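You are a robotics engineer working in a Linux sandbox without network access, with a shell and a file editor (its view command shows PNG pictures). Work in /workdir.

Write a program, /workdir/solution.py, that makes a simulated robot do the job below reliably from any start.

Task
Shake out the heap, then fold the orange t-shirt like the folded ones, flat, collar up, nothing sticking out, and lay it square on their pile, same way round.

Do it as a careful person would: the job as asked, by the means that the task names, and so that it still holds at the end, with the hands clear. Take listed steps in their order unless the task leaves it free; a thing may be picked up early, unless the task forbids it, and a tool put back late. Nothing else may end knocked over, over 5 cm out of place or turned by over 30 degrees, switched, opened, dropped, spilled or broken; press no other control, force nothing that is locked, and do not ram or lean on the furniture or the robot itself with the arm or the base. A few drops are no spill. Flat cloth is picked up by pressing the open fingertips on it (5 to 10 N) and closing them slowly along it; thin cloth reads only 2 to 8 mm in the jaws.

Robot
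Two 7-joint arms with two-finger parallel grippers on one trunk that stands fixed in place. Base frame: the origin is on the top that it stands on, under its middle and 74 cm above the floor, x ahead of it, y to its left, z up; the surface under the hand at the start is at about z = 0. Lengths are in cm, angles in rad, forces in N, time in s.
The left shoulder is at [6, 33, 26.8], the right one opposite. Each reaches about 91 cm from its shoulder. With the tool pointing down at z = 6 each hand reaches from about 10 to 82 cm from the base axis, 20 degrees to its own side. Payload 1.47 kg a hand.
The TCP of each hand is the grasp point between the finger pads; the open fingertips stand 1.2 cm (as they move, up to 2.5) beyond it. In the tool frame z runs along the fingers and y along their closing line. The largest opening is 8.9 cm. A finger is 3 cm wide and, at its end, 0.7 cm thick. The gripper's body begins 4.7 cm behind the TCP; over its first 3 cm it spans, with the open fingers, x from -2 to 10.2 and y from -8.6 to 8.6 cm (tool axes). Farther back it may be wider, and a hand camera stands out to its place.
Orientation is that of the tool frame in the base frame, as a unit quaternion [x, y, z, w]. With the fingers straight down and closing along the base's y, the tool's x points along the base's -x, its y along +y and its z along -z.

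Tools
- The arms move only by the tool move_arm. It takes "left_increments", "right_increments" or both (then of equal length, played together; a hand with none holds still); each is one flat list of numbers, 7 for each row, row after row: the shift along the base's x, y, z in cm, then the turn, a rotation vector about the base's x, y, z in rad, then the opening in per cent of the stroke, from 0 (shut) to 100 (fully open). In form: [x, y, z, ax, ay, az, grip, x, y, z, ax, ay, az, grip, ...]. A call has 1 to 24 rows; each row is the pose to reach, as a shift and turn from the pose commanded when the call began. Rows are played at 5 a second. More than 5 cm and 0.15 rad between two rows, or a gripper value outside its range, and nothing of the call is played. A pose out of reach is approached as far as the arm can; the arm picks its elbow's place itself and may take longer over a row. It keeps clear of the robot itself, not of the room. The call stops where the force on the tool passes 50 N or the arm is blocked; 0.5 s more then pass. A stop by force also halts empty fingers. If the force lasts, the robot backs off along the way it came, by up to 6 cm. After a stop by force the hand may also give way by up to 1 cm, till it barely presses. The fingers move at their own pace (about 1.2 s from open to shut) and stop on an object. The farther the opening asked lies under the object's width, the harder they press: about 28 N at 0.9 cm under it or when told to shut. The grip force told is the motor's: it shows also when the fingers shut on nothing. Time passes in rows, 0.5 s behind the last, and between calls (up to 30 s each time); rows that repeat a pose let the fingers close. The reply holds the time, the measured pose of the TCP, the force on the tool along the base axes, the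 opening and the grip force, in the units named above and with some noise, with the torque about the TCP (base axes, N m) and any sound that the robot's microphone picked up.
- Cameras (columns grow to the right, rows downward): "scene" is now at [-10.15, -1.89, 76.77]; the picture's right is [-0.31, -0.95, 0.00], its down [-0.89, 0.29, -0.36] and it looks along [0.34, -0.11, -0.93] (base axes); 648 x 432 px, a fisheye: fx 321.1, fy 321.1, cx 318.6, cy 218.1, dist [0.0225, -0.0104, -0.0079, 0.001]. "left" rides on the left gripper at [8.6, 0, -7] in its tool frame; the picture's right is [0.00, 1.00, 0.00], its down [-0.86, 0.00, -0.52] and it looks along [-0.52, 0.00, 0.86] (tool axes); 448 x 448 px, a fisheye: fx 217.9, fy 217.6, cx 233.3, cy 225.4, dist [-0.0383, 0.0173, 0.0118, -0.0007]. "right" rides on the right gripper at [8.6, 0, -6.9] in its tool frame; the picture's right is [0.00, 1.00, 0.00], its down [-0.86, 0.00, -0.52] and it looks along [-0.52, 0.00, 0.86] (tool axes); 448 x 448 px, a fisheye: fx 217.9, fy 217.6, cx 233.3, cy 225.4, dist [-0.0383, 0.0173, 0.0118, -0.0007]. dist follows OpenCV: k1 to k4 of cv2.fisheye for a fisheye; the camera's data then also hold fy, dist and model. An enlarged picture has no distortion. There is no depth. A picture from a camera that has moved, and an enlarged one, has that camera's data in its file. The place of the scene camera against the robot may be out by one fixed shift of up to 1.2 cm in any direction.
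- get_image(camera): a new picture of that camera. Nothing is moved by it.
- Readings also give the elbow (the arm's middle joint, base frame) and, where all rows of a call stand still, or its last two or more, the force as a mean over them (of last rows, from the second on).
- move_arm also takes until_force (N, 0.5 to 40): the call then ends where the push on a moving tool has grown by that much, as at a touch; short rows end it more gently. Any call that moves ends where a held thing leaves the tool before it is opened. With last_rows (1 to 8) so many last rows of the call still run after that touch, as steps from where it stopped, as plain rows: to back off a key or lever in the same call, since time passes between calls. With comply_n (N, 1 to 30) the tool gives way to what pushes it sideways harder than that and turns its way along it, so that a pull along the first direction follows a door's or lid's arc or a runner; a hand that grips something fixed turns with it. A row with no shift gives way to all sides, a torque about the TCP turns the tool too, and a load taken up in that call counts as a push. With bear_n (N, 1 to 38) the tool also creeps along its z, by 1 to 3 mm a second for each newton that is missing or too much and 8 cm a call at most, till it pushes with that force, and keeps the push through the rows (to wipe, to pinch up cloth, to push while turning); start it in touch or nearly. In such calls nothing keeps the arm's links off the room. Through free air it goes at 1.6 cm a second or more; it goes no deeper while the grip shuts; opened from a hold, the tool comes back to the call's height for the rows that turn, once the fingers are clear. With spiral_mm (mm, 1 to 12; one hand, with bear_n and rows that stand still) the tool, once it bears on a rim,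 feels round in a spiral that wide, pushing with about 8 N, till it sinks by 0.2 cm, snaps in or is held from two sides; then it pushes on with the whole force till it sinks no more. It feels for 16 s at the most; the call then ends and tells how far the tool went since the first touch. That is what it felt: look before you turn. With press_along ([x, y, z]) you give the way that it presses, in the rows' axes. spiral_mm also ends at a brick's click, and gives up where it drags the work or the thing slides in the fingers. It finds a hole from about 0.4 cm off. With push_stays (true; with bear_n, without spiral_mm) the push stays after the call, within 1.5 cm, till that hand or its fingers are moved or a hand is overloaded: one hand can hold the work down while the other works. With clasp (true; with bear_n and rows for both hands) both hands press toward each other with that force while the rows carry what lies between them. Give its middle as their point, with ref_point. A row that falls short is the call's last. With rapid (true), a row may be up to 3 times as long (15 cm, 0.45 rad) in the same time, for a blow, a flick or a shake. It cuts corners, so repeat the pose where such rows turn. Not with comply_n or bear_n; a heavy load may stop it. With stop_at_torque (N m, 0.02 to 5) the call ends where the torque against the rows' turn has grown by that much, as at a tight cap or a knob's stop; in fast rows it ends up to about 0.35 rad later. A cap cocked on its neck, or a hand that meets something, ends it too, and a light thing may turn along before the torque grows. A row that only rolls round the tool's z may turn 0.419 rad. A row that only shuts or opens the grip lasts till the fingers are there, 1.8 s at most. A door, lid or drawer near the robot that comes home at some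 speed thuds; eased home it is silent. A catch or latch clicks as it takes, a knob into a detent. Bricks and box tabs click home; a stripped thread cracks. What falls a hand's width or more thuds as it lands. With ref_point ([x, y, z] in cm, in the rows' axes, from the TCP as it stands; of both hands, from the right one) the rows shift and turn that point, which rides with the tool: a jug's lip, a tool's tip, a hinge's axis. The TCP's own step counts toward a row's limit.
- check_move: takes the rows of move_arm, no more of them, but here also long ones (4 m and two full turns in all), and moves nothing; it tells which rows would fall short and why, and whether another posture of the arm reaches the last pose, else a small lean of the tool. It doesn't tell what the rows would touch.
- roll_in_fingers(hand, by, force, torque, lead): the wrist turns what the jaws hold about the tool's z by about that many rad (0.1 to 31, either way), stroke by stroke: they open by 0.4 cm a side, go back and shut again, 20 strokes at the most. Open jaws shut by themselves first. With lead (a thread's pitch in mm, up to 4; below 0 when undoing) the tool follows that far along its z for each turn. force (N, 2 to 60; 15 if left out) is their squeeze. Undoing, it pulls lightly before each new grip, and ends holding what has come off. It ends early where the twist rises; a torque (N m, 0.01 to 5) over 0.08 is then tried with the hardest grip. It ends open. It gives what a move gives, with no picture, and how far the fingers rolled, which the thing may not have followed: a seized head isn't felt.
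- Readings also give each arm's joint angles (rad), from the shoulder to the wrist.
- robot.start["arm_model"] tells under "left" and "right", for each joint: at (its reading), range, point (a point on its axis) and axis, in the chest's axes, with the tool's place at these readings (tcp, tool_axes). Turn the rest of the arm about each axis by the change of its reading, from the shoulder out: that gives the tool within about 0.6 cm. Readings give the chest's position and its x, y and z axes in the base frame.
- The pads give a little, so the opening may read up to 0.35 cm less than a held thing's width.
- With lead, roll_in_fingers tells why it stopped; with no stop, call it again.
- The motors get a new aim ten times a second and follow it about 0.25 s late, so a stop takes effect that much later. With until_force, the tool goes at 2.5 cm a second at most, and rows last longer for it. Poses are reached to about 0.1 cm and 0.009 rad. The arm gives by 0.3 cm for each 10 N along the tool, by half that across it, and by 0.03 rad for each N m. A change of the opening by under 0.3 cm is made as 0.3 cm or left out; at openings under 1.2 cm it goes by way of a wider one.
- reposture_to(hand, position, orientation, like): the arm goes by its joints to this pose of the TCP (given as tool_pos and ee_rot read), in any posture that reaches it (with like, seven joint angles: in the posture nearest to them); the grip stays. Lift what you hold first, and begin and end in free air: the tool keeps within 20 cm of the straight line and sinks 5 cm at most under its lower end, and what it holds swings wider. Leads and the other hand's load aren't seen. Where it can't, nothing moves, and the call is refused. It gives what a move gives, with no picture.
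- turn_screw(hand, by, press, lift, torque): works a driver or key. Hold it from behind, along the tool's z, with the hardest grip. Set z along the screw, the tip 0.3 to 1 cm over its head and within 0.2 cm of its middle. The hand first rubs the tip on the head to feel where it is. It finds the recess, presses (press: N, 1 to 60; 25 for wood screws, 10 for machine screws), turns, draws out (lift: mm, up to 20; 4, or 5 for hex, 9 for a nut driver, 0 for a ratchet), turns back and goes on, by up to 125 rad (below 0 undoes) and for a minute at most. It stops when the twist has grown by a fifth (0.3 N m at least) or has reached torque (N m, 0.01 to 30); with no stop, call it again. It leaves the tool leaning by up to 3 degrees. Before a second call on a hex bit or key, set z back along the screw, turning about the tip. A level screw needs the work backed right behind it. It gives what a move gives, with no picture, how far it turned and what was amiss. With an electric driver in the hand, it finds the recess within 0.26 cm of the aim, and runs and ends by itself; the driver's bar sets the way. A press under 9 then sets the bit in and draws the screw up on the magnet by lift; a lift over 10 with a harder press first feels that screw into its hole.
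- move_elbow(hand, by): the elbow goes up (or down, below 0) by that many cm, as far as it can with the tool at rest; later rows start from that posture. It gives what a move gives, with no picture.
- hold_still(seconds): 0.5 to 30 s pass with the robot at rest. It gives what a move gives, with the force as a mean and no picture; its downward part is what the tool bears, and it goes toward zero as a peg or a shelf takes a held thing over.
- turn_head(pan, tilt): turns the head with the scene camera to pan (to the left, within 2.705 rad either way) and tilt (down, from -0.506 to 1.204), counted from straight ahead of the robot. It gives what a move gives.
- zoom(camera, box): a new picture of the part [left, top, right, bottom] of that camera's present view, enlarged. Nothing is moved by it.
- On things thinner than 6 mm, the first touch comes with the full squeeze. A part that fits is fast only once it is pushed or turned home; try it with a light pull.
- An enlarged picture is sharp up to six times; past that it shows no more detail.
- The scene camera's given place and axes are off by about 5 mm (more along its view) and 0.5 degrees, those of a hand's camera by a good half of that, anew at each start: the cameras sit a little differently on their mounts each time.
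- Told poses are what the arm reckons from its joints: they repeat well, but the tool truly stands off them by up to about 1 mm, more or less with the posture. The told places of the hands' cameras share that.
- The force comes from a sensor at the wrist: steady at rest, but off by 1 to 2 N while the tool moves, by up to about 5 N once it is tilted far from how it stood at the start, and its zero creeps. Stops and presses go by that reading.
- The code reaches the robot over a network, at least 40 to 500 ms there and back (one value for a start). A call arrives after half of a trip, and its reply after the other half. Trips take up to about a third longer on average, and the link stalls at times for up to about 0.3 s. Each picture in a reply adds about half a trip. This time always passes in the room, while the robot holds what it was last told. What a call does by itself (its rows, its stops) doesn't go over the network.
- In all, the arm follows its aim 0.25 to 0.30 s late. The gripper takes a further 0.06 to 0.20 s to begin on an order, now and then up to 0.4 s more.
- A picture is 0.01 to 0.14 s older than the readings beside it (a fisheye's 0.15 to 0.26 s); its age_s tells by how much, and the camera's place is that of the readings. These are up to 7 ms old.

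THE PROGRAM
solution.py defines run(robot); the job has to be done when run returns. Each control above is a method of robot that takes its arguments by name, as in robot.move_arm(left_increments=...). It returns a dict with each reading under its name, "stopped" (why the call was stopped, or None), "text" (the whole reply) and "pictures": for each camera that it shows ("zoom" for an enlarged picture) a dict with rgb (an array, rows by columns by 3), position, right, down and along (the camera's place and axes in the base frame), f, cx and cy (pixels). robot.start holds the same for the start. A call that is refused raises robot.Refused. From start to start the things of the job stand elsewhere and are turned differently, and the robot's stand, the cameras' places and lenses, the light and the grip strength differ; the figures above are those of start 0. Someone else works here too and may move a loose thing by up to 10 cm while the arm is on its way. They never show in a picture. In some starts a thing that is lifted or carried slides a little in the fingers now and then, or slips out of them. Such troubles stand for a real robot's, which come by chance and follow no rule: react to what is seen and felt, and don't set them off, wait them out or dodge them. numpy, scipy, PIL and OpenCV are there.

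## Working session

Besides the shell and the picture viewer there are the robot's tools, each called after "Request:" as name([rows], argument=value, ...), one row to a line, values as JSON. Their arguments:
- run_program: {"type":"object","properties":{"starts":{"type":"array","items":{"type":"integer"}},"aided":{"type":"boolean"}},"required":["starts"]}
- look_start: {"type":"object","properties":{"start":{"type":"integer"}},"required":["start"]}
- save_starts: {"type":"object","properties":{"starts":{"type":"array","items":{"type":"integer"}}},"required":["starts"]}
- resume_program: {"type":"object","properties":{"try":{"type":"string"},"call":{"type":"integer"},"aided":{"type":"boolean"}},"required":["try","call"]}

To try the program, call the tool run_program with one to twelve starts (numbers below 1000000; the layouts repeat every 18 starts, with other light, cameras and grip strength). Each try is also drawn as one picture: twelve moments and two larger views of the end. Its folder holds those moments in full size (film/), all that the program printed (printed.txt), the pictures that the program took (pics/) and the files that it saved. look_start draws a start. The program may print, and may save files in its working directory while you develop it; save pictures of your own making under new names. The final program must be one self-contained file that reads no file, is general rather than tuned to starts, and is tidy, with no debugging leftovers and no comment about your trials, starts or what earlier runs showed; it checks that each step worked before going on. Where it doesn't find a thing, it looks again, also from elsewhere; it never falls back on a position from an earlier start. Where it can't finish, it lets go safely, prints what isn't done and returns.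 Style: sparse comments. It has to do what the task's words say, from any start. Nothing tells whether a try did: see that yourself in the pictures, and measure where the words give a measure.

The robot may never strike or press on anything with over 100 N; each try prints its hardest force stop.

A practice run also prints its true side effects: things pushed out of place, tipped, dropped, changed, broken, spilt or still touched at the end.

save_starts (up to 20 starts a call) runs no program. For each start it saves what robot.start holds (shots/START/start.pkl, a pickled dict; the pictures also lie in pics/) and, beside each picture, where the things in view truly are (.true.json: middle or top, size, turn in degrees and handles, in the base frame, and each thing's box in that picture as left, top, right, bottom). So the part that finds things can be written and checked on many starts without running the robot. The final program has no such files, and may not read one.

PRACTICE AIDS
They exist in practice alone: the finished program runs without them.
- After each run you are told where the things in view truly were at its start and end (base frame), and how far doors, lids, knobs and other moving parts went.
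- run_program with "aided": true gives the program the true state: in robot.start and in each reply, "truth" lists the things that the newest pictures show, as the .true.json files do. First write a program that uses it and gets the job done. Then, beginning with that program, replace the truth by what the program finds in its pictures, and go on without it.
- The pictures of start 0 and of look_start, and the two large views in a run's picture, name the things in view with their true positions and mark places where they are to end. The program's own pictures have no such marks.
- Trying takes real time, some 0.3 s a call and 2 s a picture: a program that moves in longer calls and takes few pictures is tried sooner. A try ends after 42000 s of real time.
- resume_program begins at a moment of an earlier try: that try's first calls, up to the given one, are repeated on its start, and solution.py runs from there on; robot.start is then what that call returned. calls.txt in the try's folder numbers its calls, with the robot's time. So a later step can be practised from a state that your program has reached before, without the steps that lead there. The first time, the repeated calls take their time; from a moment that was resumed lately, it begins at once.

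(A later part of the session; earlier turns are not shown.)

```bash
cd /workdir/dev; cat work.py
```

```text
class Retry(Exception):
    """A step went wrong: let go, look again and carry on from what is seen."""


class Job:
    def __init__(self, robot):
        self.robot, self.arms = robot, Arms(robot)
        self.shift, self.pile, self.pans = np.zeros(2), None, [0, 0.25, -0.25, 0.5, 0]
        self.frame, self.folded, self.laid = None, (), None
        self.held, self.hem_holds, self.shakes, self.trust = [], 0, 0, False

    # Seeing

    def zoom(self, points):
        uv = project(self.scene, np.c_[points - self.shift, np.zeros(len(points))])
        box = [*np.maximum(uv.min(0), 0), *np.minimum(uv.max(0), self.scene["rgb"].shape[1::-1])]
        pic = self.robot.zoom(camera="scene", box=[int(v) for v in box])["pictures"]["zoom"]
        return {**pic, "position": pic["position"] + vec(self.shift, 0)}

    def overview(self):
        return self.zoom(np.array([(5, 35), (5, -45), (self.far + 2, self.left - 8), (self.far + 2, self.right), (30, self.right), (25, self.left - 8)]))

    def hand_picture(self, h):
        """A hand camera's picture with the fingers blacked out."""
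        pic = self.robot.get_image(camera=h)["pictures"][h]
        v, u = np.mgrid[:pic["rgb"].shape[0], :pic["rgb"].shape[1]]
        du, dv = (u - pic["cx"]) / pic["f"], (v - pic["cy"]) / pic["f"]
        clear = (dv < 0.05 + np.clip(np.abs(du) - 0.45, 0, 0.25)) & (np.hypot(du, dv) < 0.98)
        return {**pic, "rgb": pic["rgb"] * clear[..., None]}

    def from_above(self, points):
        pics = []
        for p in points:
            self.arms.fast({"left": [(vec(p - [5, 0], 29), PI, None, PLUMB)]}, hold=2)
            pics.append(self.hand_picture("left"))
        self.park(["left"], 0)
        return pics

    def set_table(self):
        self.inset, self.far, self.left, self.right = find_table(top_view({**self.scene, "position": self.scene["position"] + vec(self.shift, 0)}, 0))

    def survey(self):
        """Turns the head to a view not tried yet and finds the table and the pile in it."""
        while self.pans:
            self.robot.turn_head(pan=self.pans.pop(0), tilt=1.1)
            self.scene = self.robot.get_image(camera="scene")["pictures"]["scene"]
            self.set_table()
            if self.find_pile():
                return True
        return False

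    def find_pile(self):
        """Measures the pile with the left hand's camera and sets the scene camera right by its print."""
        scene = self.overview()
        view = View(scene, 3, self.inset)
        boxy = lambda m: area(m) / np.prod(cv2.minAreaRect(outline(m).astype(np.float32))[1])
        fits = boxy if self.pile is None else lambda m: -np.linalg.norm(centre(m) - self.pile.o)
        found = [m for m in blobs(view.cloth, 300) if area(m) < 750 and boxy(m) > 0.8 and view.daisy(m) is not None]
        if not found:
            return False
        p = centre(max(found, key=fits))
        pics = self.from_above([p - [0, 6], p + [0, 6]])
        piece = lambda pic, z: View(pic, z, self.inset).piece(p)
        spots = [piece(pic, z)[1] for z in (2, 6) for pic in pics]
        if any(spot is None for spot in spots):
            return False
        low, high = (spots[0] - spots[1])[1], (spots[2] - spots[3])[1]
        share = low / (low - high)
        self.height, spot = 2 + 4 * share, spots[0] + (spots[2] - spots[0]) * share
        self.pile = Packet(np.logical_and(*(piece(pic, self.height - 1)[0] for pic in pics)), spot)
        self.half = self.pile.size[0] / 2 + P.get("wider", 0.2)
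        error = spot - piece(scene, self.height)[1]
        self.shift = self.shift + error
        self.set_table()
        self.pile_mask = piece({**scene, "position": scene["position"] + vec(error, 0)}, 0.4)[0]
        log("pile", self.pile.o, np.degrees(self.pile.turn) + 90, self.pile.size, self.height, "shift", self.shift, "table", self.far, self.left, self.right)  #dev
        return True

    def look(self):
        """Finds the shirt on the table; measures the pile anew if that has been moved."""
        self.view = view = View(pic := self.overview(), 0.4, self.inset)
        bare = self.pile_mask & view.seen & ~view.cloth & ~morph(view.robot, cv2.MORPH_DILATE, 2)
        if area(morph(bare, cv2.MORPH_OPEN, 0.4)) > 10 and self.find_pile():
            self.view = view = View(pic := self.overview(), 0.4, self.inset)
        by_pile = morph(self.pile_mask, cv2.MORPH_DILATE, 1.5)
        self.blind = morph(~view.seen | by_pile, cv2.MORPH_DILATE, 0.8) | view.robot
        found = blobs(morph(view.cloth & ~by_pile, cv2.MORPH_OPEN, 0.6), 130)
        self.mask = found[0] if found else None
        dev_look(self, pic)  #dev

    def register(self, points):
        """Where the hands' cameras see the cloth round their points, against the last look."""
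        n, m, cloth = 14 * PPC, 4 * PPC, self.view.cloth
        edge = cv2.GaussianBlur(morph(cloth, cv2.MORPH_GRADIENT, 1).astype(np.float32), (0, 0), PPC) + 0.1
        shifts = (m - np.stack(np.mgrid[:2 * m + 1, :2 * m + 1], -1)) / PPC
        scores = {}
        for h, p in points.items():
            near = View(self.hand_picture(h), 0.4, self.inset, 1.0)
            w = np.exp(-((GRID - p) ** 2).sum(-1) / 72) * edge * ~self.blind
            c, r = np.round(to_px(p)).astype(int) + n + m
            cut = lambda a, k: np.pad(a.astype(np.float32), n + m)[r - k:r + k + 1, c - k:c + k + 1]
            agree = cv2.matchTemplate(cut((2.0 * near.cloth - 1) * near.seen, n + m), cut((2.0 * cloth - 1) * w, n), cv2.TM_CCORR)
            scores[h] = agree / (cv2.matchTemplate(cut(near.seen, n + m), cut(w, n), cv2.TM_CCORR) + 1e-3)
        best = lambda score, about, pull: shifts.reshape(-1, 2)[np.argmax(score - pull * ((shifts - about) ** 2).sum(-1))]
        both = np.mean(list(scores.values()), 0)
        common = best(both, 0, 0.012)
        log("register", common, round(float(both.max()), 2), {h: (best(s, common, 0.04), round(float(s.max()), 2)) for h, s in scores.items()})  #dev
        self.trust = not self.trust and (both.max() < 0.65 or np.linalg.norm(common) > 2.6)
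        if self.trust:
            raise Retry("the shirt is not where it was seen")
        return {h: best(score, common, 0.04) for h, score in scores.items()}

    # Hands

    def park_pose(self, h):
        return np.array([29, 46 * SIDE[h], 28.0]), PI * SIDE[h]

    def gate(self, p):
        """A way point that keeps a hand off its own arm's base."""
        return np.array([max(p[0], 24), p[1], max(p[2], 14)])

    def park(self, hands=HANDS, lift=10):
        A = self.arms
        ways, tight = {}, any(A.pos(h)[0] < 18 for h in hands)
        for h in hands:
            p, (yaw, lean) = A.pos(h), A.attitude(h)
            p = p + Rot.from_rotvec(lean).apply(UP * lift * (p[2] < 25))
            ways[h] = [(p,)] * 2 * (lift > 0) + [(self.gate(p),)] * tight + [(*self.park_pose(h), 50, PLUMB)]
        A.fast(ways)
        for h in hands:
            if abs(A.r[h + "_joint angles"][2]) > 0.7 or np.linalg.norm(A.pos(h) - self.park_pose(h)[0]) > 2:
                A.reposture(h, *self.park_pose(h))

    def move(self, ways, **kw):
        """A move with cloth in the hands."""
        A = self.arms
        if not A.go(ways, **kw) and "until_force" not in kw:
            raise Retry("a move was cut short")
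        if not all(A.holds(h) for h in ways):
            raise Retry("the cloth slipped out")

    def pinch(self, grasps, grip, z=0.0):
        """grasps: hand -> (point, yaw, lean). Takes the cloth there and gives the fingertips' places."""
        A = self.arms
        tight = any(p[0] < 18 for p, _, _ in grasps.values())
        above = {h: [(q, yaw, grip, lean) for q in [self.gate(vec(p, z + 12))] * tight + [vec(p, z + 12)]] for h, (p, yaw, lean) in grasps.items()}
        if not A.fast(above, hold=1):
            raise Retry("a hand did not get there")
        d = dict.fromkeys(grasps, 0) if z else self.register({h: g[0] for h, g in grasps.items()})
        if not A.go({h: [(vec(p + d[h], z + touch_height(grip, lean) + 0.4),)] for h, (p, _, lean) in grasps.items()}, step=3):
            raise Retry("a hand did not get down")
        if P.get("two"):  #dev
            A.go({h: [(None,)] * (3 + int(2 * z)) for h in grasps}, bear_n=6)  #dev
            A.go({h: [(A.pos(h) - UP * P["two"], None, 0)] for h in grasps})  #dev
        else:  #dev
            A.go({h: [(None,)] * (3 + int(2 * z)) + [(None, None, 0)] for h in grasps}, bear_n=7)
        if not all(A.holds(h) for h in grasps):
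            raise Retry("the fingers missed the cloth")
        return {h: A.pos(h) for h in grasps}

    def grasp(self, h, p, closing, like=PI, also=()):
        A = self.arms
        return p, A.yaw_for(h, p, closing, like), A.lean_for(h, [vec(q, z) for q in (p, *also) for z in (0, 12)], closing)

    def let_go(self, sweep, grip=50):
        """Opens the hands and wipes each held edge flat along its sweep."""
        A = self.arms
        A.go({h: [(None, None, grip), (A.pos(h) + vec(d, 0),), (A.pos(h) + vec(d, 3),)] for h, d in sweep.items()}, step=2.1)
        if P.get("snap"):  #dev
            dev_snap(self, list(sweep))  #dev
        self.park(list(sweep))

    def share(self, p, q):
        """Which hand takes which point, so that the arms keep apart, and how well."""
        def room(points):
            l, r = (np.linspace(self.arms.chain[h].point[0, :2], points[h], 12) for h in HANDS)
            stretch = max(np.linalg.norm(line[-1] - line[0]) for line in (l, r))
            return np.linalg.norm(l[:, None] - r, axis=-1).min() - 3 * max(stretch - 74, 0)
        points = max(({"left": p, "right": q}, {"left": q, "right": p}), key=room)
        return points, room(points)

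    def on_table(self, p, way, margin=1.2):
        """The first point from p along a way that lies this far inside the table's edge."""
        return next((q for q in p + np.outer(np.arange(0, 12, 0.25), way) if sample(self.inset, q) > margin), p)

    # Folding

    def turn_over(self, at, reach, way, z, apex, sweep, pull=0.0):
        """Carries a held edge along an arc over a fold line that lies `reach` away."""
        ways = {h: [] for h in at}
        if pull > 0:
            at = {h: p - vec(way * pull, 0) for h, p in at.items()}
            ways = {h: [(p + UP,)] for h, p in at.items()}
        for t in np.linspace(0, 1, 7)[1:]:
            s = 0.3 * (1 - np.cos(PI * t)) + 0.4 * t
            for h, p in at.items():
                ways[h].append((p + vec(way * 2 * reach[h] * s, z * t + apex * reach[h] * np.sin(PI * t)),))
        self.move(ways, step=3 + max(reach.values()) / 20, hold=1)
        self.let_go({h: way * sweep for h in at})

    def cuff(self, f, s):
        """How far out a sleeve reaches."""
        a = np.arange(15, CUFF[0] + 0.1, 0.1)
        return a[sample(self.mask | self.blind, f.at(s * a, CUFF[1]))].max(initial=15)

    def fold_side(self, f, s):
        grip, depth, way = 55, 3.0, -s * f.u
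        gap = grip * STROKE
        at_hem = self.on_table(f.at(s * (SIDE_SEAM - depth + gap / 2), 4 + f.hem), f.v, 2.2)
        at_cuff = f.at(s * (max(self.cuff(f, s), 17) - depth + gap / 2), CUFF[1])
        points, _ = self.share(at_cuff, at_hem)
        reach = {h: s * f.of(p)[0] - gap / 2 - self.half for h, p in points.items()}
        pull = 0 if self.folded or f.v[0] > 0 else np.clip(f.at(0, 42)[1] * np.sign(way[1]) - 1, 0, 6)
        at = self.pinch({h: self.grasp(h, p, way, also=[p - way * pull, p + way * 2 * reach[h]]) for h, p in points.items()}, grip)
        self.frame, self.folded = Frame(f.o - way * (gap / 2 + pull), f.turn), (*self.folded, s)
        self.turn_over(at, reach, way, 0.8, 0.7, 4.5, pull)

    def fold_half(self, f):
        grip, both = 65, np.array([-8, 8])
        gap = grip * STROKE
        free = lambda p: sample(self.inset, p) > 1.2 and p[0] + 1.3 * max(abs(p[1]) - 3, 0) > 10.7
        b = next((b for b in np.arange(LENGTH - 5.1, 38, -0.5) if all(map(free, f.at(both, b + gap / 2)))), 38)
        points, _ = self.share(*f.at(both, b + gap / 2))
        at = self.pinch({h: self.grasp(h, p, f.v, 1.6 * PI) for h, p in points.items()}, grip)
        self.frame = Frame(f.at(0, gap / 2), f.turn)
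        self.turn_over(at, dict.fromkeys(at, b - 24.5 - f.hem / 4), -f.v, 1.6, 0.8, LENGTH - b + P.get("half_sweep", 0.5))

    def tow(self, k):
        """Tows the folded shirt by its fold until it lies the same way round as the pile, handy for both arms."""
        h, grip, radius = "right", 60, P.get("radius", 17)
        turn = wrap(self.pile.turn - k.turn - 0.7) + 0.7
        p = k.at(0, k.size[1] / 2 - P.get("tow_depth", 4) + grip * STROKE / 2)
        start = p - k.v * radius
        goal = np.array([min(self.far - 7, 52) - radius, -7])
        first = start + k.v * np.clip((goal - start) @ k.v, 2, 30)
        goal = goal if abs(turn) > 1 else first + np.clip(goal - first, -4, 4)
        path = [(first + (goal - first) * t + heading(k.turn + turn * t) * radius, turn * t) for t in np.linspace(0, 1, 2 + int(abs(turn) / 0.125))]
        _, yaw, _ = grasp = self.grasp(h, p, k.v, PI + turn / 2)
        at = self.pinch({h: grasp}, grip)[h]
        self.move({h: [(at + vec(q - p, P.get("tow_lift", 1.0)), yaw + t) for q, t in path]}, step=3.5, turn=0.14, hold=1)
        self.let_go({h: heading(k.turn + turn) * 4})

    def carry(self, k, z0, goal, z1):
        """Hangs the folded shirt from the corners of its open end and lays it down elsewhere, fold first."""
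        A, grip, depth = self.arms, 60, P.get("depth", 3.5)
        across, drop = k.size[0] / 2 - 2.4, k.size[1] - 1 - depth
        points = {h: k.at(-SIDE[h] * across, depth - k.size[1] / 2 - grip * STROKE / 2) for h in HANDS}
        like = {"left": 1.6 * PI, "right": 0.7 * PI}
        grasps = {h: (p, A.yaw_for(h, p, k.v, like[h]), vec(k.v * 0.3 * (h == "right"), 0)) for h, p in points.items()}
        at = self.pinch(grasps, grip, z0)
        across = np.linalg.norm((at["left"] - at["right"])[:2]) / 2

        def pose(h, f, b, z, tilt):
            _, yaw, lean = grasps[h]
            turn, tilt = wrap(f.turn - k.turn), tilt * (1 if f.o[1] > 15 else 0.6)
            yaw, lean = split(Rot.from_rotvec(vec(f.u * tilt, 0)) * Rot.from_rotvec(UP * turn) * down(yaw, lean), yaw + turn)
            p = vec(f.at(-SIDE[h] * across, b), z + 0.45 * (h == "right"))
            return p, yaw, None, A.lean_for(h, [p, p - vec(4 * f.v, 0)], f.u, lean)

        b0, high = k.of((at["left"] + at["right"])[:2] / 2)[1], self.height + drop + 4
        steps = [(b0 + 3, z0 + 8, 0), (b0 + 14, z0 + drop, 0.7), (b0 + 17, high + 1, 1.0)]
        self.move({h: [pose(h, k, *step) for step in steps] for h in HANDS}, step=4.2)
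        end = depth - LENGTH / 4 + P.get("end", -0.5)
        start = end + drop + P.get("over", 1.5)
        self.move({h: [pose(h, goal, start, high - 1, 1.0)] for h in HANDS}, step=3.5, hold=2)
        steps = [(start - 4, z1 + drop - 2, 0.9), (end + 6, z1 + 7, 0.45), (end + 2, z1 + 3, 0.3), (end, z1 + 1.8, 0.25)]
        self.move({h: [pose(h, goal, *step) for step in steps] for h in HANDS}, step=3, hold=1)
        self.let_go({h: -goal.v * (depth + 0.5) for h in HANDS})

    # Shaking out

    def hanging(self, x, top):
        """How far the cloth hangs down in the plane at x, and whether its print faces the robot."""
        y = np.mean([self.arms.pos(h)[1] for h in HANDS if self.arms.holds(h)])
        pic = self.zoom(np.array([(x - 5, y + 25), (x - 5, y - 25), (x + 45, y)]))
        found = blobs(View(pic, 0, self.inset).cloth & ~morph(self.pile_mask, cv2.MORPH_DILATE, 2), 8)
        cx, _, cz = pic["position"]
        nearest = GRID[found[0]][:, 0].min() if found else self.far
        drop = top - cz * (1 - (x - cx) / (nearest - cx))
        ys, zs = np.meshgrid(np.arange(-9, 9, 0.2) + y, top - np.arange(22, 40, 0.2))
        uv = project(pic, np.dstack([np.full_like(ys, x), ys, zs])).astype(np.float32)
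        red = chroma(cv2.remap(pic["rgb"], uv[..., 0], uv[..., 1], cv2.INTER_LINEAR))[0]
        pale = (red < np.median(red) - 0.3).mean()
        log("hanging", round(drop, 1), "pale", round(pale, 3))  #dev
        return float(np.clip(drop, 18, top - 3)), pale > 0.025

    def shake_one(self, p, out, z=0.0):
        """Hangs the shirt from one hand, shakes it and draws it out along the table."""
        A = self.arms
        h = "right" if 18 < np.linalg.norm(p - A.chain["right"].point[0, :2]) < 68 else "left"
        at = self.pinch({h: self.grasp(h, p, out)}, 60, z)[h]
        x, y, top = min(38, self.far - 20), min(self.pile.o[1] - 26, 10), 62
        az = A.azimuth(h, (x, y))
        lean = vec(-perp(heading(az)) * 0.9, 0)
        self.move({h: [(at + UP * (14 + 3 * z),), ((x, y, top), az + SIDE[h] * PI, None, lean)]}, step=9, turn=0.3, rapid=True)
        self.move({h: [((x, y, top + dz),) for dz in SHAKE]}, step=13, rapid=True, hold=1)
        drop, _ = self.hanging(x, top)
        run = min(drop + 8, 52 if h == "right" else y + 20)
        steps = [(0, drop + 2, 0.7), (8, drop - 3, 0.6), (run, 2, 0)]
        self.move({h: [((x, y - s, z), None, None, lean * k) for s, z, k in steps]}, step=7, turn=0.3, rapid=True)
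        self.held = [A.pos(h)[:2]]
        self.let_go({h: np.array([0, -3])})

    def landing(self, toward, end):
        """Where the hands end when they lay the shirt out; b points from them along the cloth."""
        edge = self.pile.at(-self.pile.size[0] / 2 * np.sign(self.pile.u[1]), np.array([-0.5, 0.5]) * self.pile.size[1])
        if toward:
            room = edge[:, 1].max() - 2
            return Frame((end, -2), next((t for t in np.arange(0, -0.4, -0.02) if Frame((end, -2), t).at(-28, 38)[1] < room), -0.4))
        return Frame((end, min(-3, edge[:, 1].min() - (24 if edge[:, 0].min() > 34 else 30))), PI)

    def shake_two(self, ends, hem):
        """Stretches the shirt between two of its corners, shakes it and lays it out; by the hem, face down."""
        A, x, top = self.arms, 34, 55
        points, _ = self.share(*(p for p, _ in ends))
        out = {h: next(o for q, o in ends if q is p) for h, p in points.items()}
        turn = wrap(PI / 2 - angle(points["left"] - points["right"]))
        grasps = {h: self.grasp(h, p, out[h], PI - (0.9 + SIDE[h] * (A.azimuth(h, p) + turn)) / 2) for h, p in points.items()}
        at = self.pinch(grasps, 55)
        span = np.linalg.norm(at["left"] - at["right"]) / 2 - 1
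        f = self.landing(False, x)

        def pose(h, f, b, z, tilt):
            away = 1 if f.v[0] < 0 else -1
            p = vec(f.at(away * SIDE[h] * span, b), z)
            lean = A.lean_for(h, [p, p + vec(-3 * f.v, 2)], f.u if z > 10 else f.v, vec(f.u * tilt, 0))
            return p, grasps[h][1] + turn + angle(-away * f.v), None, lean

        self.move({h: [(at[h] + UP * 10,), pose(h, f, 0, top, -0.4)] for h in HANDS}, step=9, turn=0.3, rapid=True)
        self.move({h: [(A.pos(h) + [0, SIDE[h] * (31 - span), 0],)] for h in HANDS}, step=1.3, until_force=2.5)
        span = (A.pos("left") - A.pos("right"))[1] / 2 - 0.3
        self.move({h: [(pose(h, f, 0, top, -0.4)[0] + UP * dz,) for dz in SHAKE] for h in HANDS}, step=13, turn=0.3, rapid=True, hold=2)
        drop, faces = self.hanging(x, top)
        log("span", round(2 * span, 1), "hem", hem)  #dev
        if hem and drop > LENGTH - 7 and span > 14.5:
            toward, drop = P.get("toward", faces), LENGTH - 2.8
            f = self.landing(toward, max(self.far - 50, 11) if toward else np.clip(self.far - 4, 56.5, 60))
            start, tilt = drop + 1, 0.2 * (not toward)
            # Trailing the shoulders the other way first makes the sleeves curl upward, not under.
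            steps = [(start - 26, drop + 3, 0), (start - 4, drop - 21, 0), (start, drop + 4, 0.4)] * P.get("dip", 1)
        else:
            f = self.landing(False, min(self.far - 8, 22 + drop))
            start, tilt, steps = f.o[0] - 11, 0.2, []
        steps += [(start, drop + 4, 0.4), (start - 5, drop - 2.5, 0.4), (4, 4.5, tilt), (0, P.get("lay_z", 1.2), tilt)]
        self.move({h: [pose(h, f, *step) for step in steps] for h in HANDS}, step=5.5, turn=0.3, rapid=True, hold=1)
        self.held = [A.pos(h)[:2] for h in HANDS]
        jaws = {h: heading(A.yaw[h] + PI / 2) for h in HANDS}
        self.let_go({h: P.get("lay_sweep", 3.5) * d * np.sign(d @ ((0, 0.7 * SIDE[h]) - f.v)) for h, d in jaws.items()})

    def shake_out(self):
        """Takes the shirt by its hem if that shows, else by the corners that promise to open it most."""
        edge = outline(self.mask)
        rim = Rim(self.mask, self.zoom(np.array([edge.min(0) - 2, edge.max(0) + 2, edge[edge[:, 0].argmin()]])))
        at, mid = rim.edge, centre(self.mask)
        off_pile = ~sample(morph(self.pile_mask, cv2.MORPH_DILATE, 3), at)
        free = off_pile & (at[:, 0] + 1.3 * np.maximum(np.abs(at[:, 1]) - 3, 0) > 10) & (at[:, 0] > 5)
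        corners = [i for i in rim.corners if free[i]] or list(rim.corners)
        fresh = lambda i: all(np.linalg.norm(at[i] - q) > 12 for q in self.held)
        inside = lambda p, out, depth: (self.on_table(p - unit(out) * depth, -unit(out)), unit(out))
        pairs = []
        for i, j in combinations(corners, 2):
            d, along = np.linalg.norm(at[i] - at[j]), unit(at[j] - at[i])
            if d < 24 or self.share(at[i], at[j])[1] < 15:
                continue
            hem = max(rim.hem(i, j), 0.8 * (self.hem_holds > 0 and 31 < d < 39.5 and not fresh(i) and not fresh(j)))
            hem *= self.hem_holds < (2 if hem > 0.7 else 1)
            score = min(d, 45) + sum(24 * fresh(c) + 10 * rim.sharp[c] + 12 * rim.on_hem(c) for c in (i, j)) + 200 * hem
            side = perp(along) * np.sign(perp(along) @ (at[i] - mid))
            ends = [inside(at[c] + along * 2 * s, side, 0.4) if hem else inside(at[c], rim.out[c], 1.2) for c, s in ((i, 1), (j, -1))]
            pairs.append((score, hem > 0, ends))
        dev_pairs(self, rim, corners, pairs)  #dev
        self.frame, self.folded = None, ()
        if pairs and area(self.mask) > (450 if self.held else 700):
            _, hem, ends = max(pairs, key=lambda pair: pair[0])
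            self.held, self.hem_holds = [p for p, _ in ends], (self.hem_holds + 1) * hem
            self.shake_two(ends, hem)
        else:
            i = max(corners, key=lambda c: np.linalg.norm(at[c] - mid) + 3 * rim.sharp[c] + 10 * fresh(c) + 0.3 * max(rim.run(c, 60), rim.run(c, -60)) - 0.3 * at[c, 0])
            self.held, self.hem_holds = [at[i]], 0
            self.shake_one(*inside(at[i], rim.out[i], 1.6))
        self.shakes += 1

    # What to do next

    def match(self, folded):
        """The shirt's frame if it lies flat and face down with these sides folded in."""
        edge, fits = outline(self.mask), []
        for hem in (0, 1.5, 3):
            model = np.c_[np.clip(SHIRT[:, 0], -self.half if -1 in folded else -99, self.half if 1 in folded else 99), np.maximum(SHIRT[:, 1], hem)]
            mid = Frame((10, 0), 0).of(centre(paint(Frame((10, 0), 0).at(*model.T))))
            turns = [self.frame.turn] if folded else np.arange(8) * PI / 4
            for start in [Frame(centre(self.mask) - Frame((0, 0), t).at(*mid), t) for t in turns] + [self.frame] * bool(folded):
                f, miss = start.fit(model, edge, self.blind)
                f.hem = hem
                fits.append((np.minimum(miss, 3).mean() + 0.04 * hem, f, miss, model))
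        _, f, miss, model = min(fits, key=lambda fit: fit[0])
        shape = paint(f.at(*model.T))
        off = (miss[(np.abs(model[:, 0]) < SIDE_SEAM - 3) | (model[:, 1] < 25)] > 1.5).mean()
        over = area(self.mask & ~morph(shape, cv2.MORPH_DILATE, 1.5))
        sleeve = min([self.cuff(f, s) for s in (-1, 1) if s not in folded], default=CUFF[0])
        ease = 1 if folded else np.clip((self.shakes - 3) / 5, 0, 1)
        log("match", folded, f.o.round(1), round(f.turn, 2), "hem", f.hem, "off", round(off, 2), "over", over, "sleeve", round(sleeve, 1), "ease", ease)  #dev
        handy = abs(f.v[1]) < 0.55 and sample(self.inset, f.at(0, np.array([6.5, LENGTH - 6]))).min() > 0
        if handy and off < 0.12 + 0.1 * ease and over < 40 and sleeve > 20 - 4 * ease and self.view.daisy(self.mask) is None:
            return f

    def neat(self, k):
        log("packet", k.o.round(1), round(k.turn, 2), k.size.round(1), "bulge", round(k.bulge, 1), "dent", round(k.dent, 1), "spot", k.spot.round(1))  #dev
        return np.abs(k.size - (2 * self.half, LENGTH / 2 - 1)).max() < 3 and max(k.bulge, k.dent, abs(k.spot[0])) < 2.8

    def check_pile(self):
        """Whether the shirt lies square on the pile; takes it off again if not."""
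        k, self.laid = self.laid, None
        mask, spot = View(self.from_above([self.pile.o])[0], self.height + 2, self.inset).piece(self.pile.o)
        if spot is not None:
            top = Packet(mask, spot)
            log("on pile", self.pile.of(top.o).round(1), round(wrap(top.turn - self.pile.turn), 2))  #dev
            if self.neat(top) and np.abs(self.pile.of(top.o)).max() < 2.2 and abs(wrap(top.turn - self.pile.turn)) < 0.2 and not P.pop("undo", 0):
                return True
            if np.linalg.norm(self.pile.of(spot) - (0, DAISY)) < 5:
                k.lay(spot - self.pile.v * DAISY, self.pile.turn)
                self.carry(k, self.height + 1.5, Frame((42, -5), self.pile.turn), 0)
        return False

    def step(self):
        """Does the next step for the shirt as it lies now. Tells whether the job is done."""
        if self.laid:
            return self.check_pile()
        self.look()
        if self.mask is None:
            return self.search()
        spot = self.view.daisy(self.mask)
        if len(self.folded) == 2 and spot is not None and self.neat(k := Packet(self.mask, spot)):
            near = k.at(0, -k.size[1] / 2)
            if abs(wrap(self.pile.turn - k.turn)) > 0.45 or not (22 < near[0] < 46 and -16 < near[1] < 8):
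                return self.tow(k)
            self.carry(k, 0, self.pile, self.height)
            self.laid = k
            return False
        for folded in dict.fromkeys((self.folded, self.folded[:-1])):
            if not P.get("hang") and (f := self.match(folded)):
                self.frame, self.folded, self.held, self.hem_holds = f, folded, [], 0
                if len(folded) == 2:
                    return self.fold_half(f)
                return self.fold_side(f, -folded[0] if folded else 1 if f.u[1] * (f.at(0, 42)[1] - 0.5) < 0 else -1)
        self.shake_out()

    def search(self):
        """No shirt shows on the table: lifts it off the pile if it has dropped there, else looks from elsewhere."""
        mask, spot = View(self.from_above([self.pile.o])[0], self.height, self.inset).piece(self.pile.o)
        if mask is not None and (spot is None or area(mask) > 1.15 * self.pile.size.prod() or np.linalg.norm(self.pile.of(spot) - self.pile.spot) > 1.5):
            self.frame, self.folded = None, ()
            return self.shake_one(centre(mask) if spot is None else spot, self.pile.v, self.height + 1.5)
        if not self.survey():
            raise LookupError("the shirt is nowhere to be seen")

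    def recover(self):
        """Lays down on the table whatever the hands still hold, and clears the view."""
        A = self.arms
        high = [h for h in HANDS if A.holds(h) and A.pos(h)[2] > 4.5]
        if high:
            mid = np.mean([A.pos(h) for h in high], 0)
            over = np.array([np.clip(mid[0], 30, self.far - 18), np.clip(mid[1], -25, self.pile.o[1] - 38), max(mid[2], 28)]) - mid
            A.go({h: [(A.pos(h) + over * UP,), (A.pos(h) + over,)] for h in high})
            A.go({h: [(vec(A.pos(h) + [8, 0, 0], 4), None, None, PLUMB)] for h in high})
        A.go({h: [(None, None, 50)] for h in HANDS})
        self.park()
```

```bash
cd /workdir/dev; cat log.py exp3.py build.sh; cat fake.py fake2.py
```

```text
import os, re, sys, pickle, json
LOG = open("log.txt", "w")


def log(*a):
    print(*a, file=LOG, flush=True)


def MODEL(robot):
    return robot.start.get("arm_model") or ARM_MODEL


class Logged:
    def __init__(self, robot):
        self.robot, self.start, self.Refused = robot, robot.start, robot.Refused
        self.t0, self.n, self.clock, self.truth = time.time(), 0, robot.start["clock"], robot.start.get("truth")

    def __getattr__(self, name):
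        def call(**kw):
            t = time.time()
            r = getattr(self.robot, name)(**kw)
            self.n += 1
            self.truth = r.get("truth", self.truth)
            extra = [l for l in r["text"].split("\n") if not re.match(r"(clock|left_|right_|chest|head pan|left joints|right joints|taken|[\d.]+ times)", l)]
            c = r.get("clock", self.clock)
            who = sys._getframe(1)
            while who.f_code.co_name in ("play", "go", "fast", "call", "<lambda>"):
                who = who.f_back
            s = f"#{self.n} {who.f_code.co_name}:{name} t={c:.1f} (+{c - self.clock:.1f}, real {time.time() - t:.0f}/{time.time() - self.t0:.0f})"
            if "left_tool_pos" in r:
                for h in HANDS:
                    s += f" | {h[0]} {np.round(r[h + '_tool_pos'], 1).tolist()} F{np.round(r[h + '_ft_force']).astype(int).tolist()} o{r[h + '_opening']} g{r[h + '_grasp_force']:.0f} j3={r[h + '_joint angles'][2]:.1f}"
            log(s, " / ".join(extra)[:260])
            self.clock = c
            return r
        return call


def start_no():
    return int(re.search(r"start(\d+)", os.getcwd()).group(1))


ARM_MODEL = {'left': {'at': [0.67544, -0.32987, -0.27, 2.17154, -0.09041, 1.28997, -2.69933], 'range': [[-3.05433, 3.05433], [-2.02458, 2.05949], [-3.05433, 3.05433], [-0.05236, 3.15905], [-3.05433, 3.05433], [-1.65806, 3.10669], [-3.05433, 3.05433]], 'point': [[6.0, 33.0, 0.0], [6.0, 33.0, 0.0], [-1.41, 38.93, 27.72], [3.21, 37.03, 29.36], [35.15, 22.6, 27.28], [35.15, 22.6, 27.28], [42.01, 19.33, 17.58]], 'axis': [[0.0, 0.0, -1.0], [0.6252, 0.7804, 0.0], [0.2528, -0.2025, -0.9461], [0.4056, 0.91, -0.0864], [-0.8675, 0.413, 0.2772], [0.4299, 0.9029, 0.0003], [-0.0001, -0.0003, 1.0]], 'slides': [False, False, False, False, False, False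, False], 'tcp': [42.01, 19.34, 2.6], 'tool_axes': [[-1.0, 0.0022, -0.0001], [0.0022, 1.0, 0.0003], [0.0001, 0.0003, -1.0]]}, 'right': {'at': [1.39173, -0.56235, -0.84544, 2.20313, -0.42185, 1.35438, -2.41623], 'range': [[-3.05433, 3.05433], [-2.02458, 2.05949], [-3.05433, 3.05433], [-0.05236, 3.15905], [-3.05433, 3.05433], [-1.65806, 3.10669], [-3.05433, 3.05433]], 'point': [[6.0, -33.0, 0.0], [6.0, -33.0, 0.0], [3.22, -48.37, 24.79], [7.61, -46.17, 26.65], [35.87, -25.34, 26.21], [35.87, -25.34, 26.21], [41.56, -20.3, 16.51]], 'axis': [[0.0, 0.0, 1.0], [-0.984, 0.1781, 0.0], [-0.095, -0.5247, 0.846], [-0.5401, 0.741, 0.399], [0.7307, 0.6481, -0.2146], [-0.6638, 0.748, -0.001], [0.0008, -0.0006, -1.0]], 'slides': [False, False, False, False, False, False, False], 'tcp': [41.57, -20.31, 1.53], 'tool_axes': [[-1.0, -0.0005, -0.0008], [-0.0005, 1.0, -0.0006], [0.0008, -0.0006, -1.0]]}}


P = {}
COUNT = [0]


def dev_look(J, pic):
    COUNT[0] += 1
    cv2.imwrite(f"look{COUNT[0]:02d}.png", top_view(pic, 0.4)[20:400, 60:680, ::-1])
    log("look", COUNT[0], J.mask is not None and round(area(J.mask)), J.robot.truth and {k: v for k, v in J.robot.truth[0].items() if k in ("own_corners", "neck", "lies_open", "top_z")})


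def dev_snap(J, hands):
    for h in hands:
        J.robot.get_image(camera=h)


def dev_zoom(J, p, z):
    u, v = project(J.scene, vec(p, z)).astype(int)
    J.robot.zoom(camera="scene", box=[max(int(u) - 90, 0), max(int(v) - 90, 0), int(u) + 90, int(v) + 90])


def dev_pairs(J, rim, corners, pairs):
    im = cv2.imread(f"look{COUNT[0]:02d}.png")
    px = lambda p: (to_px(p) - [60, 20]).astype(int)
    for p in rim.edge[rim.stitched][::3]:
        cv2.circle(im, px(p), 1, (0, 255, 255), -1)
    for i in corners:
        cv2.line(im, px(rim.edge[i]), px(rim.edge[i] + unit(rim.out[i]) * 3), (255, 0, 0), 2)
    if pairs:
        best = max(pairs, key=lambda k: k[0])
        for p, _ in best[2]:
            cv2.circle(im, px(p), 6, (0, 255, 0) if best[1] else (255, 255, 255), 2)
    cv2.imwrite(f"look{COUNT[0]:02d}.png", im)


VARIANTS = {
    19: {}, 22: {}, 24: dict(two=0.01), 82: dict(two=0.1), 91: dict(dip=0),
    80: dict(hang=[True, False, False, True], limit=7500), 88: dict(hang=[False, True, True, False], dip=0, lay_z=0.7, lay_sweep=4.5, two=0.1, limit=7500),
    72: dict(undo=1, again=1), 89: dict(two=0.01, again=1), 86: dict(snap=1, again=1), 81: dict(two=0.1, again=1, radius=19), 87: dict(undo=1, two=0.1, depth=3, tow_depth=3),
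}


def run(robot):
    P.update(VARIANTS.get(start_no(), {}))
    log("P", P)
    J = Job(Logged(robot))
    t0 = time.time()
    try:
        for h in HANDS:
            J.arms.reposture(h, *J.park_pose(h))
        J.survey()
        for n in range(P.get("steps", 30)):
            if time.time() - t0 > P.get("limit", 8000):
                J.look()
                log("TIME")
                break
            if P.get("hang"):
                J.hem_holds = 0
                P["toward"] = P["hang"][n % len(P["hang"])]
            try:
                if J.step():
                    log("DONE", n, round(time.time() - t0))
                    dev_zoom(J, J.pile.o, 4)
                    log("end", J.robot.truth)
                    if not P.pop("again", 0):
                        return
                    J.frame, J.folded = None, ()
                    J.shake_one(J.pile.at(0, DAISY), J.pile.v, J.height + 1.5)
            except Retry as e:
                log("RETRY", e)
                J.recover()
        log("left", J.robot.truth)
    except Exception:
        import traceback
        log(traceback.format_exc())
#!/bin/sh
cd /workdir; cat dev/base.py dev/log.py dev/shape.py dev/work.py dev/exp3.py > solution.py
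"""Dry run: a stand-in robot that checks row limits and reach, with still pictures."""
import sys, pickle, json, os, importlib.util, numpy as np
from scipy.spatial.transform import Rotation as Rot
K=int(sys.argv[1]); k=K%18; os.makedirs(f'/tmp/dry_start{K}',exist_ok=True)
s=pickle.load(open(f'/workdir/shots/{k}/start.pkl','rb')); s['truth']=json.load(open(f'/workdir/shots/{k}/pics/000_scene.true.json'))['things']
os.chdir(f'/tmp/dry_start{K}')
spec=importlib.util.spec_from_file_location('sol','/workdir/solution.py'); S=importlib.util.module_from_spec(spec); spec.loader.exec_module(S)
t=s['truth'][0]; c=np.array(t['own_corners'])[:,:2]; FAR=max(c[:2,0].max()+2,58)
SH=S.paint(S.Frame(c[:2].mean(0),S.angle(S.perp(c[0]-c[1]))).at(*S.SHIRT.T)) if t['lies_open']>.9 else np.linalg.norm(S.GRID-t['centre'][:2],axis=-1)<10
class Fake:
    class Refused(Exception): pass
    def __init__(f):
        f.start=s; f.s={a:b for a,b in s.items() if a!='pictures'}; f.s['text']=''
        f.ch={h:S.Chain(s['arm_model'][h],np.array(s['chest position'])) for h in S.HANDS}
    def out(f,**k): return {**f.s,'pictures':{},**k}
    def turn_head(f,**k): return f.out()
    def hold_still(f,**k): return f.out()
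    def render(f,pos,right,down,along,fl,n):
        v,u=np.mgrid[:n[0],:n[1]]; u=(u-n[1]/2)/fl; v=(v-n[0]/2)/fl; r=np.hypot(u,v)+1e-9; fish=fl<400; q=np.sin(r)/r if fish else 1+0*r; d=(np.cos(r) if fish else 1+0*r)[...,None]*along+(u*q)[...,None]*right+(v*q)[...,None]*down
        hit=lambda z:(pos+d*((z-pos[2])/np.minimum(d[...,2],-1e-3))[...,None])[...,:2]
        img=np.zeros((*n,3),np.uint8); img[:]=(120,70,40); p=hit(0)
        img[(p[...,0]<FAR)&(np.abs(p[...,1]-2)<63)]=(170,140,100)
        img[S.sample(SH,p)]=(170,85,55)
        t=s['truth'][1]; F=S.Frame(t['centre'][:2],np.radians(t['yaw']-90))
        for z in (1,2,3.1): img[(np.abs(F.of(hit(z)))<[10.75,12.2]).all(-1)]=(170,85,55)
        img[np.linalg.norm(F.of(hit(4.1))-[0,6],axis=-1)<2.6]=(220,215,200)
        return dict(model='fisheye' if fish else None,dist=[0]*4,rgb=img,position=list(pos),right=list(right),down=list(down),along=list(along),f=fl,cx=n[1]/2,cy=n[0]/2)
    def scene(f,fl,n): return f.render(np.array([-9,0,77.4]),np.array([0,-1.,0]),np.array([-.89,0,-.4555]),np.array([.4555,0,-.89]),fl,n)
    def get_image(f,camera):
        if camera=='scene': return f.out(pictures={camera:f.scene(321,(432,648))})
        R=Rot.from_quat(f.s[camera+'_ee_rot'])
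        return f.out(pictures={camera:f.render(f.s[camera+'_tool_pos']+R.apply([8.6,0,-7]),R.apply([0,1,0]),R.apply([-.857,0,-.516]),R.apply([-.516,0,.857]),218,(448,448))})
    def zoom(f,camera,box): return f.out(pictures={'zoom':f.scene(430,(648,648))})
    def put(f,h,p,r,q):
        q,e=f.ch[h].solve(np.array(p),r,q)
        f.s[h+'_tool_pos']=list(p); f.s[h+'_ee_rot']=list(r.as_quat()); f.s[h+'_joint angles']=list(q); return e
    def reposture_to(f,hand,position,orientation,like):
        f.put(hand,position,Rot.from_quat(orientation),like); return f.out()
    def move_arm(f,rapid=False,**k):
        t=''
        for h in S.HANDS:
            if h+'_increments' not in k: continue
            rows=np.array(k[h+'_increments']).reshape(-1,7); assert len(rows)<=24
            p0,r0=np.array(f.s[h+'_tool_pos']),Rot.from_quat(f.s[h+'_ee_rot']); pp,pr=np.zeros(3),Rot.identity()
            for i,w in enumerate(rows):
                r=Rot.from_rotvec(w[3:6]); m=3 if rapid else 1
                assert np.linalg.norm(w[:3]-pp)<=5*m and (r*pr.inv()).magnitude()<=0.15*m and 0<=w[6]<=100,(h,i,w)
                pp,pr=w[:3],r
                e=f.put(h,p0+w[:3],r*r0,f.s[h+'_joint angles'])
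                if e>0.5: t=f'REACH {h} row {i} err {e:.1f} q {np.round(f.s[h+"_joint angles"],1)}'
            f.s[h+'_opening']=max(0.3,round(w[6]*0.0888,2))
        f.s['clock']+=0.2*len(rows)+0.6
        return f.out(text=t)
S.run(Fake())
"""Dry run of single ops with the stand-in robot: reach and row limits."""
import sys,re
src=open('/workdir/dev/fake.py').read().replace('S.run(Fake())','')
exec(src)
S.dev_look=lambda *a:None
J=S.Job(S.Logged(Fake()))
for h in S.HANDS: J.arms.reposture(h,*J.park_pose(h))
J.survey(); J.look(); J.register=lambda pts:dict.fromkeys(pts,0)
def attempt(name,fn):
    S.log('==',name)
    try: fn()
    except S.Retry as e: S.log('RETRY',e); J.recover()
far=J.far=float(sys.argv[2])
for faces in (True,False):
    J.hanging=lambda x,top:(48,faces)
    for ends in ([(np.array([far-8,10.]),np.array([0,1.])),(np.array([far-40,8.]),np.array([0,1.]))],
                 [(np.array([far-8,-24.]),np.array([0.2,-1.])),(np.array([far-40,-18.]),np.array([0.2,-1.]))],
                 [(np.array([12,14.]),np.array([-1,0.])),(np.array([12,-18.]),np.array([-1,0.]))],
                 [(np.array([far-2,12.]),np.array([1,0.])),(np.array([far-2,-20.]),np.array([1,0.]))]):
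        attempt(f'hem {faces} {ends[0][0]}',lambda:J.shake_two(ends,True))
attempt('nonhem',lambda:J.shake_two([(np.array([36,-5.]),np.array([0,1.])),(np.array([40,-42.]),np.array([0.5,-.85]))],False))
attempt('one',lambda:J.shake_one(np.array([28,-18.]),np.array([-.7,.7])))
attempt('one pile',lambda:J.shake_one(J.pile.at(0,4),J.pile.v,5))
for f in (S.Frame((max(far-50,11)-2,-2),-0.1),S.Frame((59.5,-4),np.pi)):
    f.hem=0; J.mask=S.paint(f.at(*S.SHIRT.T)); J.folded=()
    for s_ in (1,-1): attempt(f'side {f.o} {s_}',lambda:J.fold_side(f,s_))
    attempt('half',lambda:J.fold_half(f))
    k=S.Packet(S.paint(f.at(np.array([-10.5,10.5,10.5,-10.5]),np.array([0,0,24,24]))),f.at(0,17))
    attempt('tow',lambda:J.tow(k))
k.lay((42,-6),-0.3); attempt('carry',lambda:J.carry(k,0,J.pile,J.height))
k.lay(J.pile.o,J.pile.turn); attempt('back',lambda:J.carry(k,J.height+1.5,S.Frame((42,-5),J.pile.turn),0))
```

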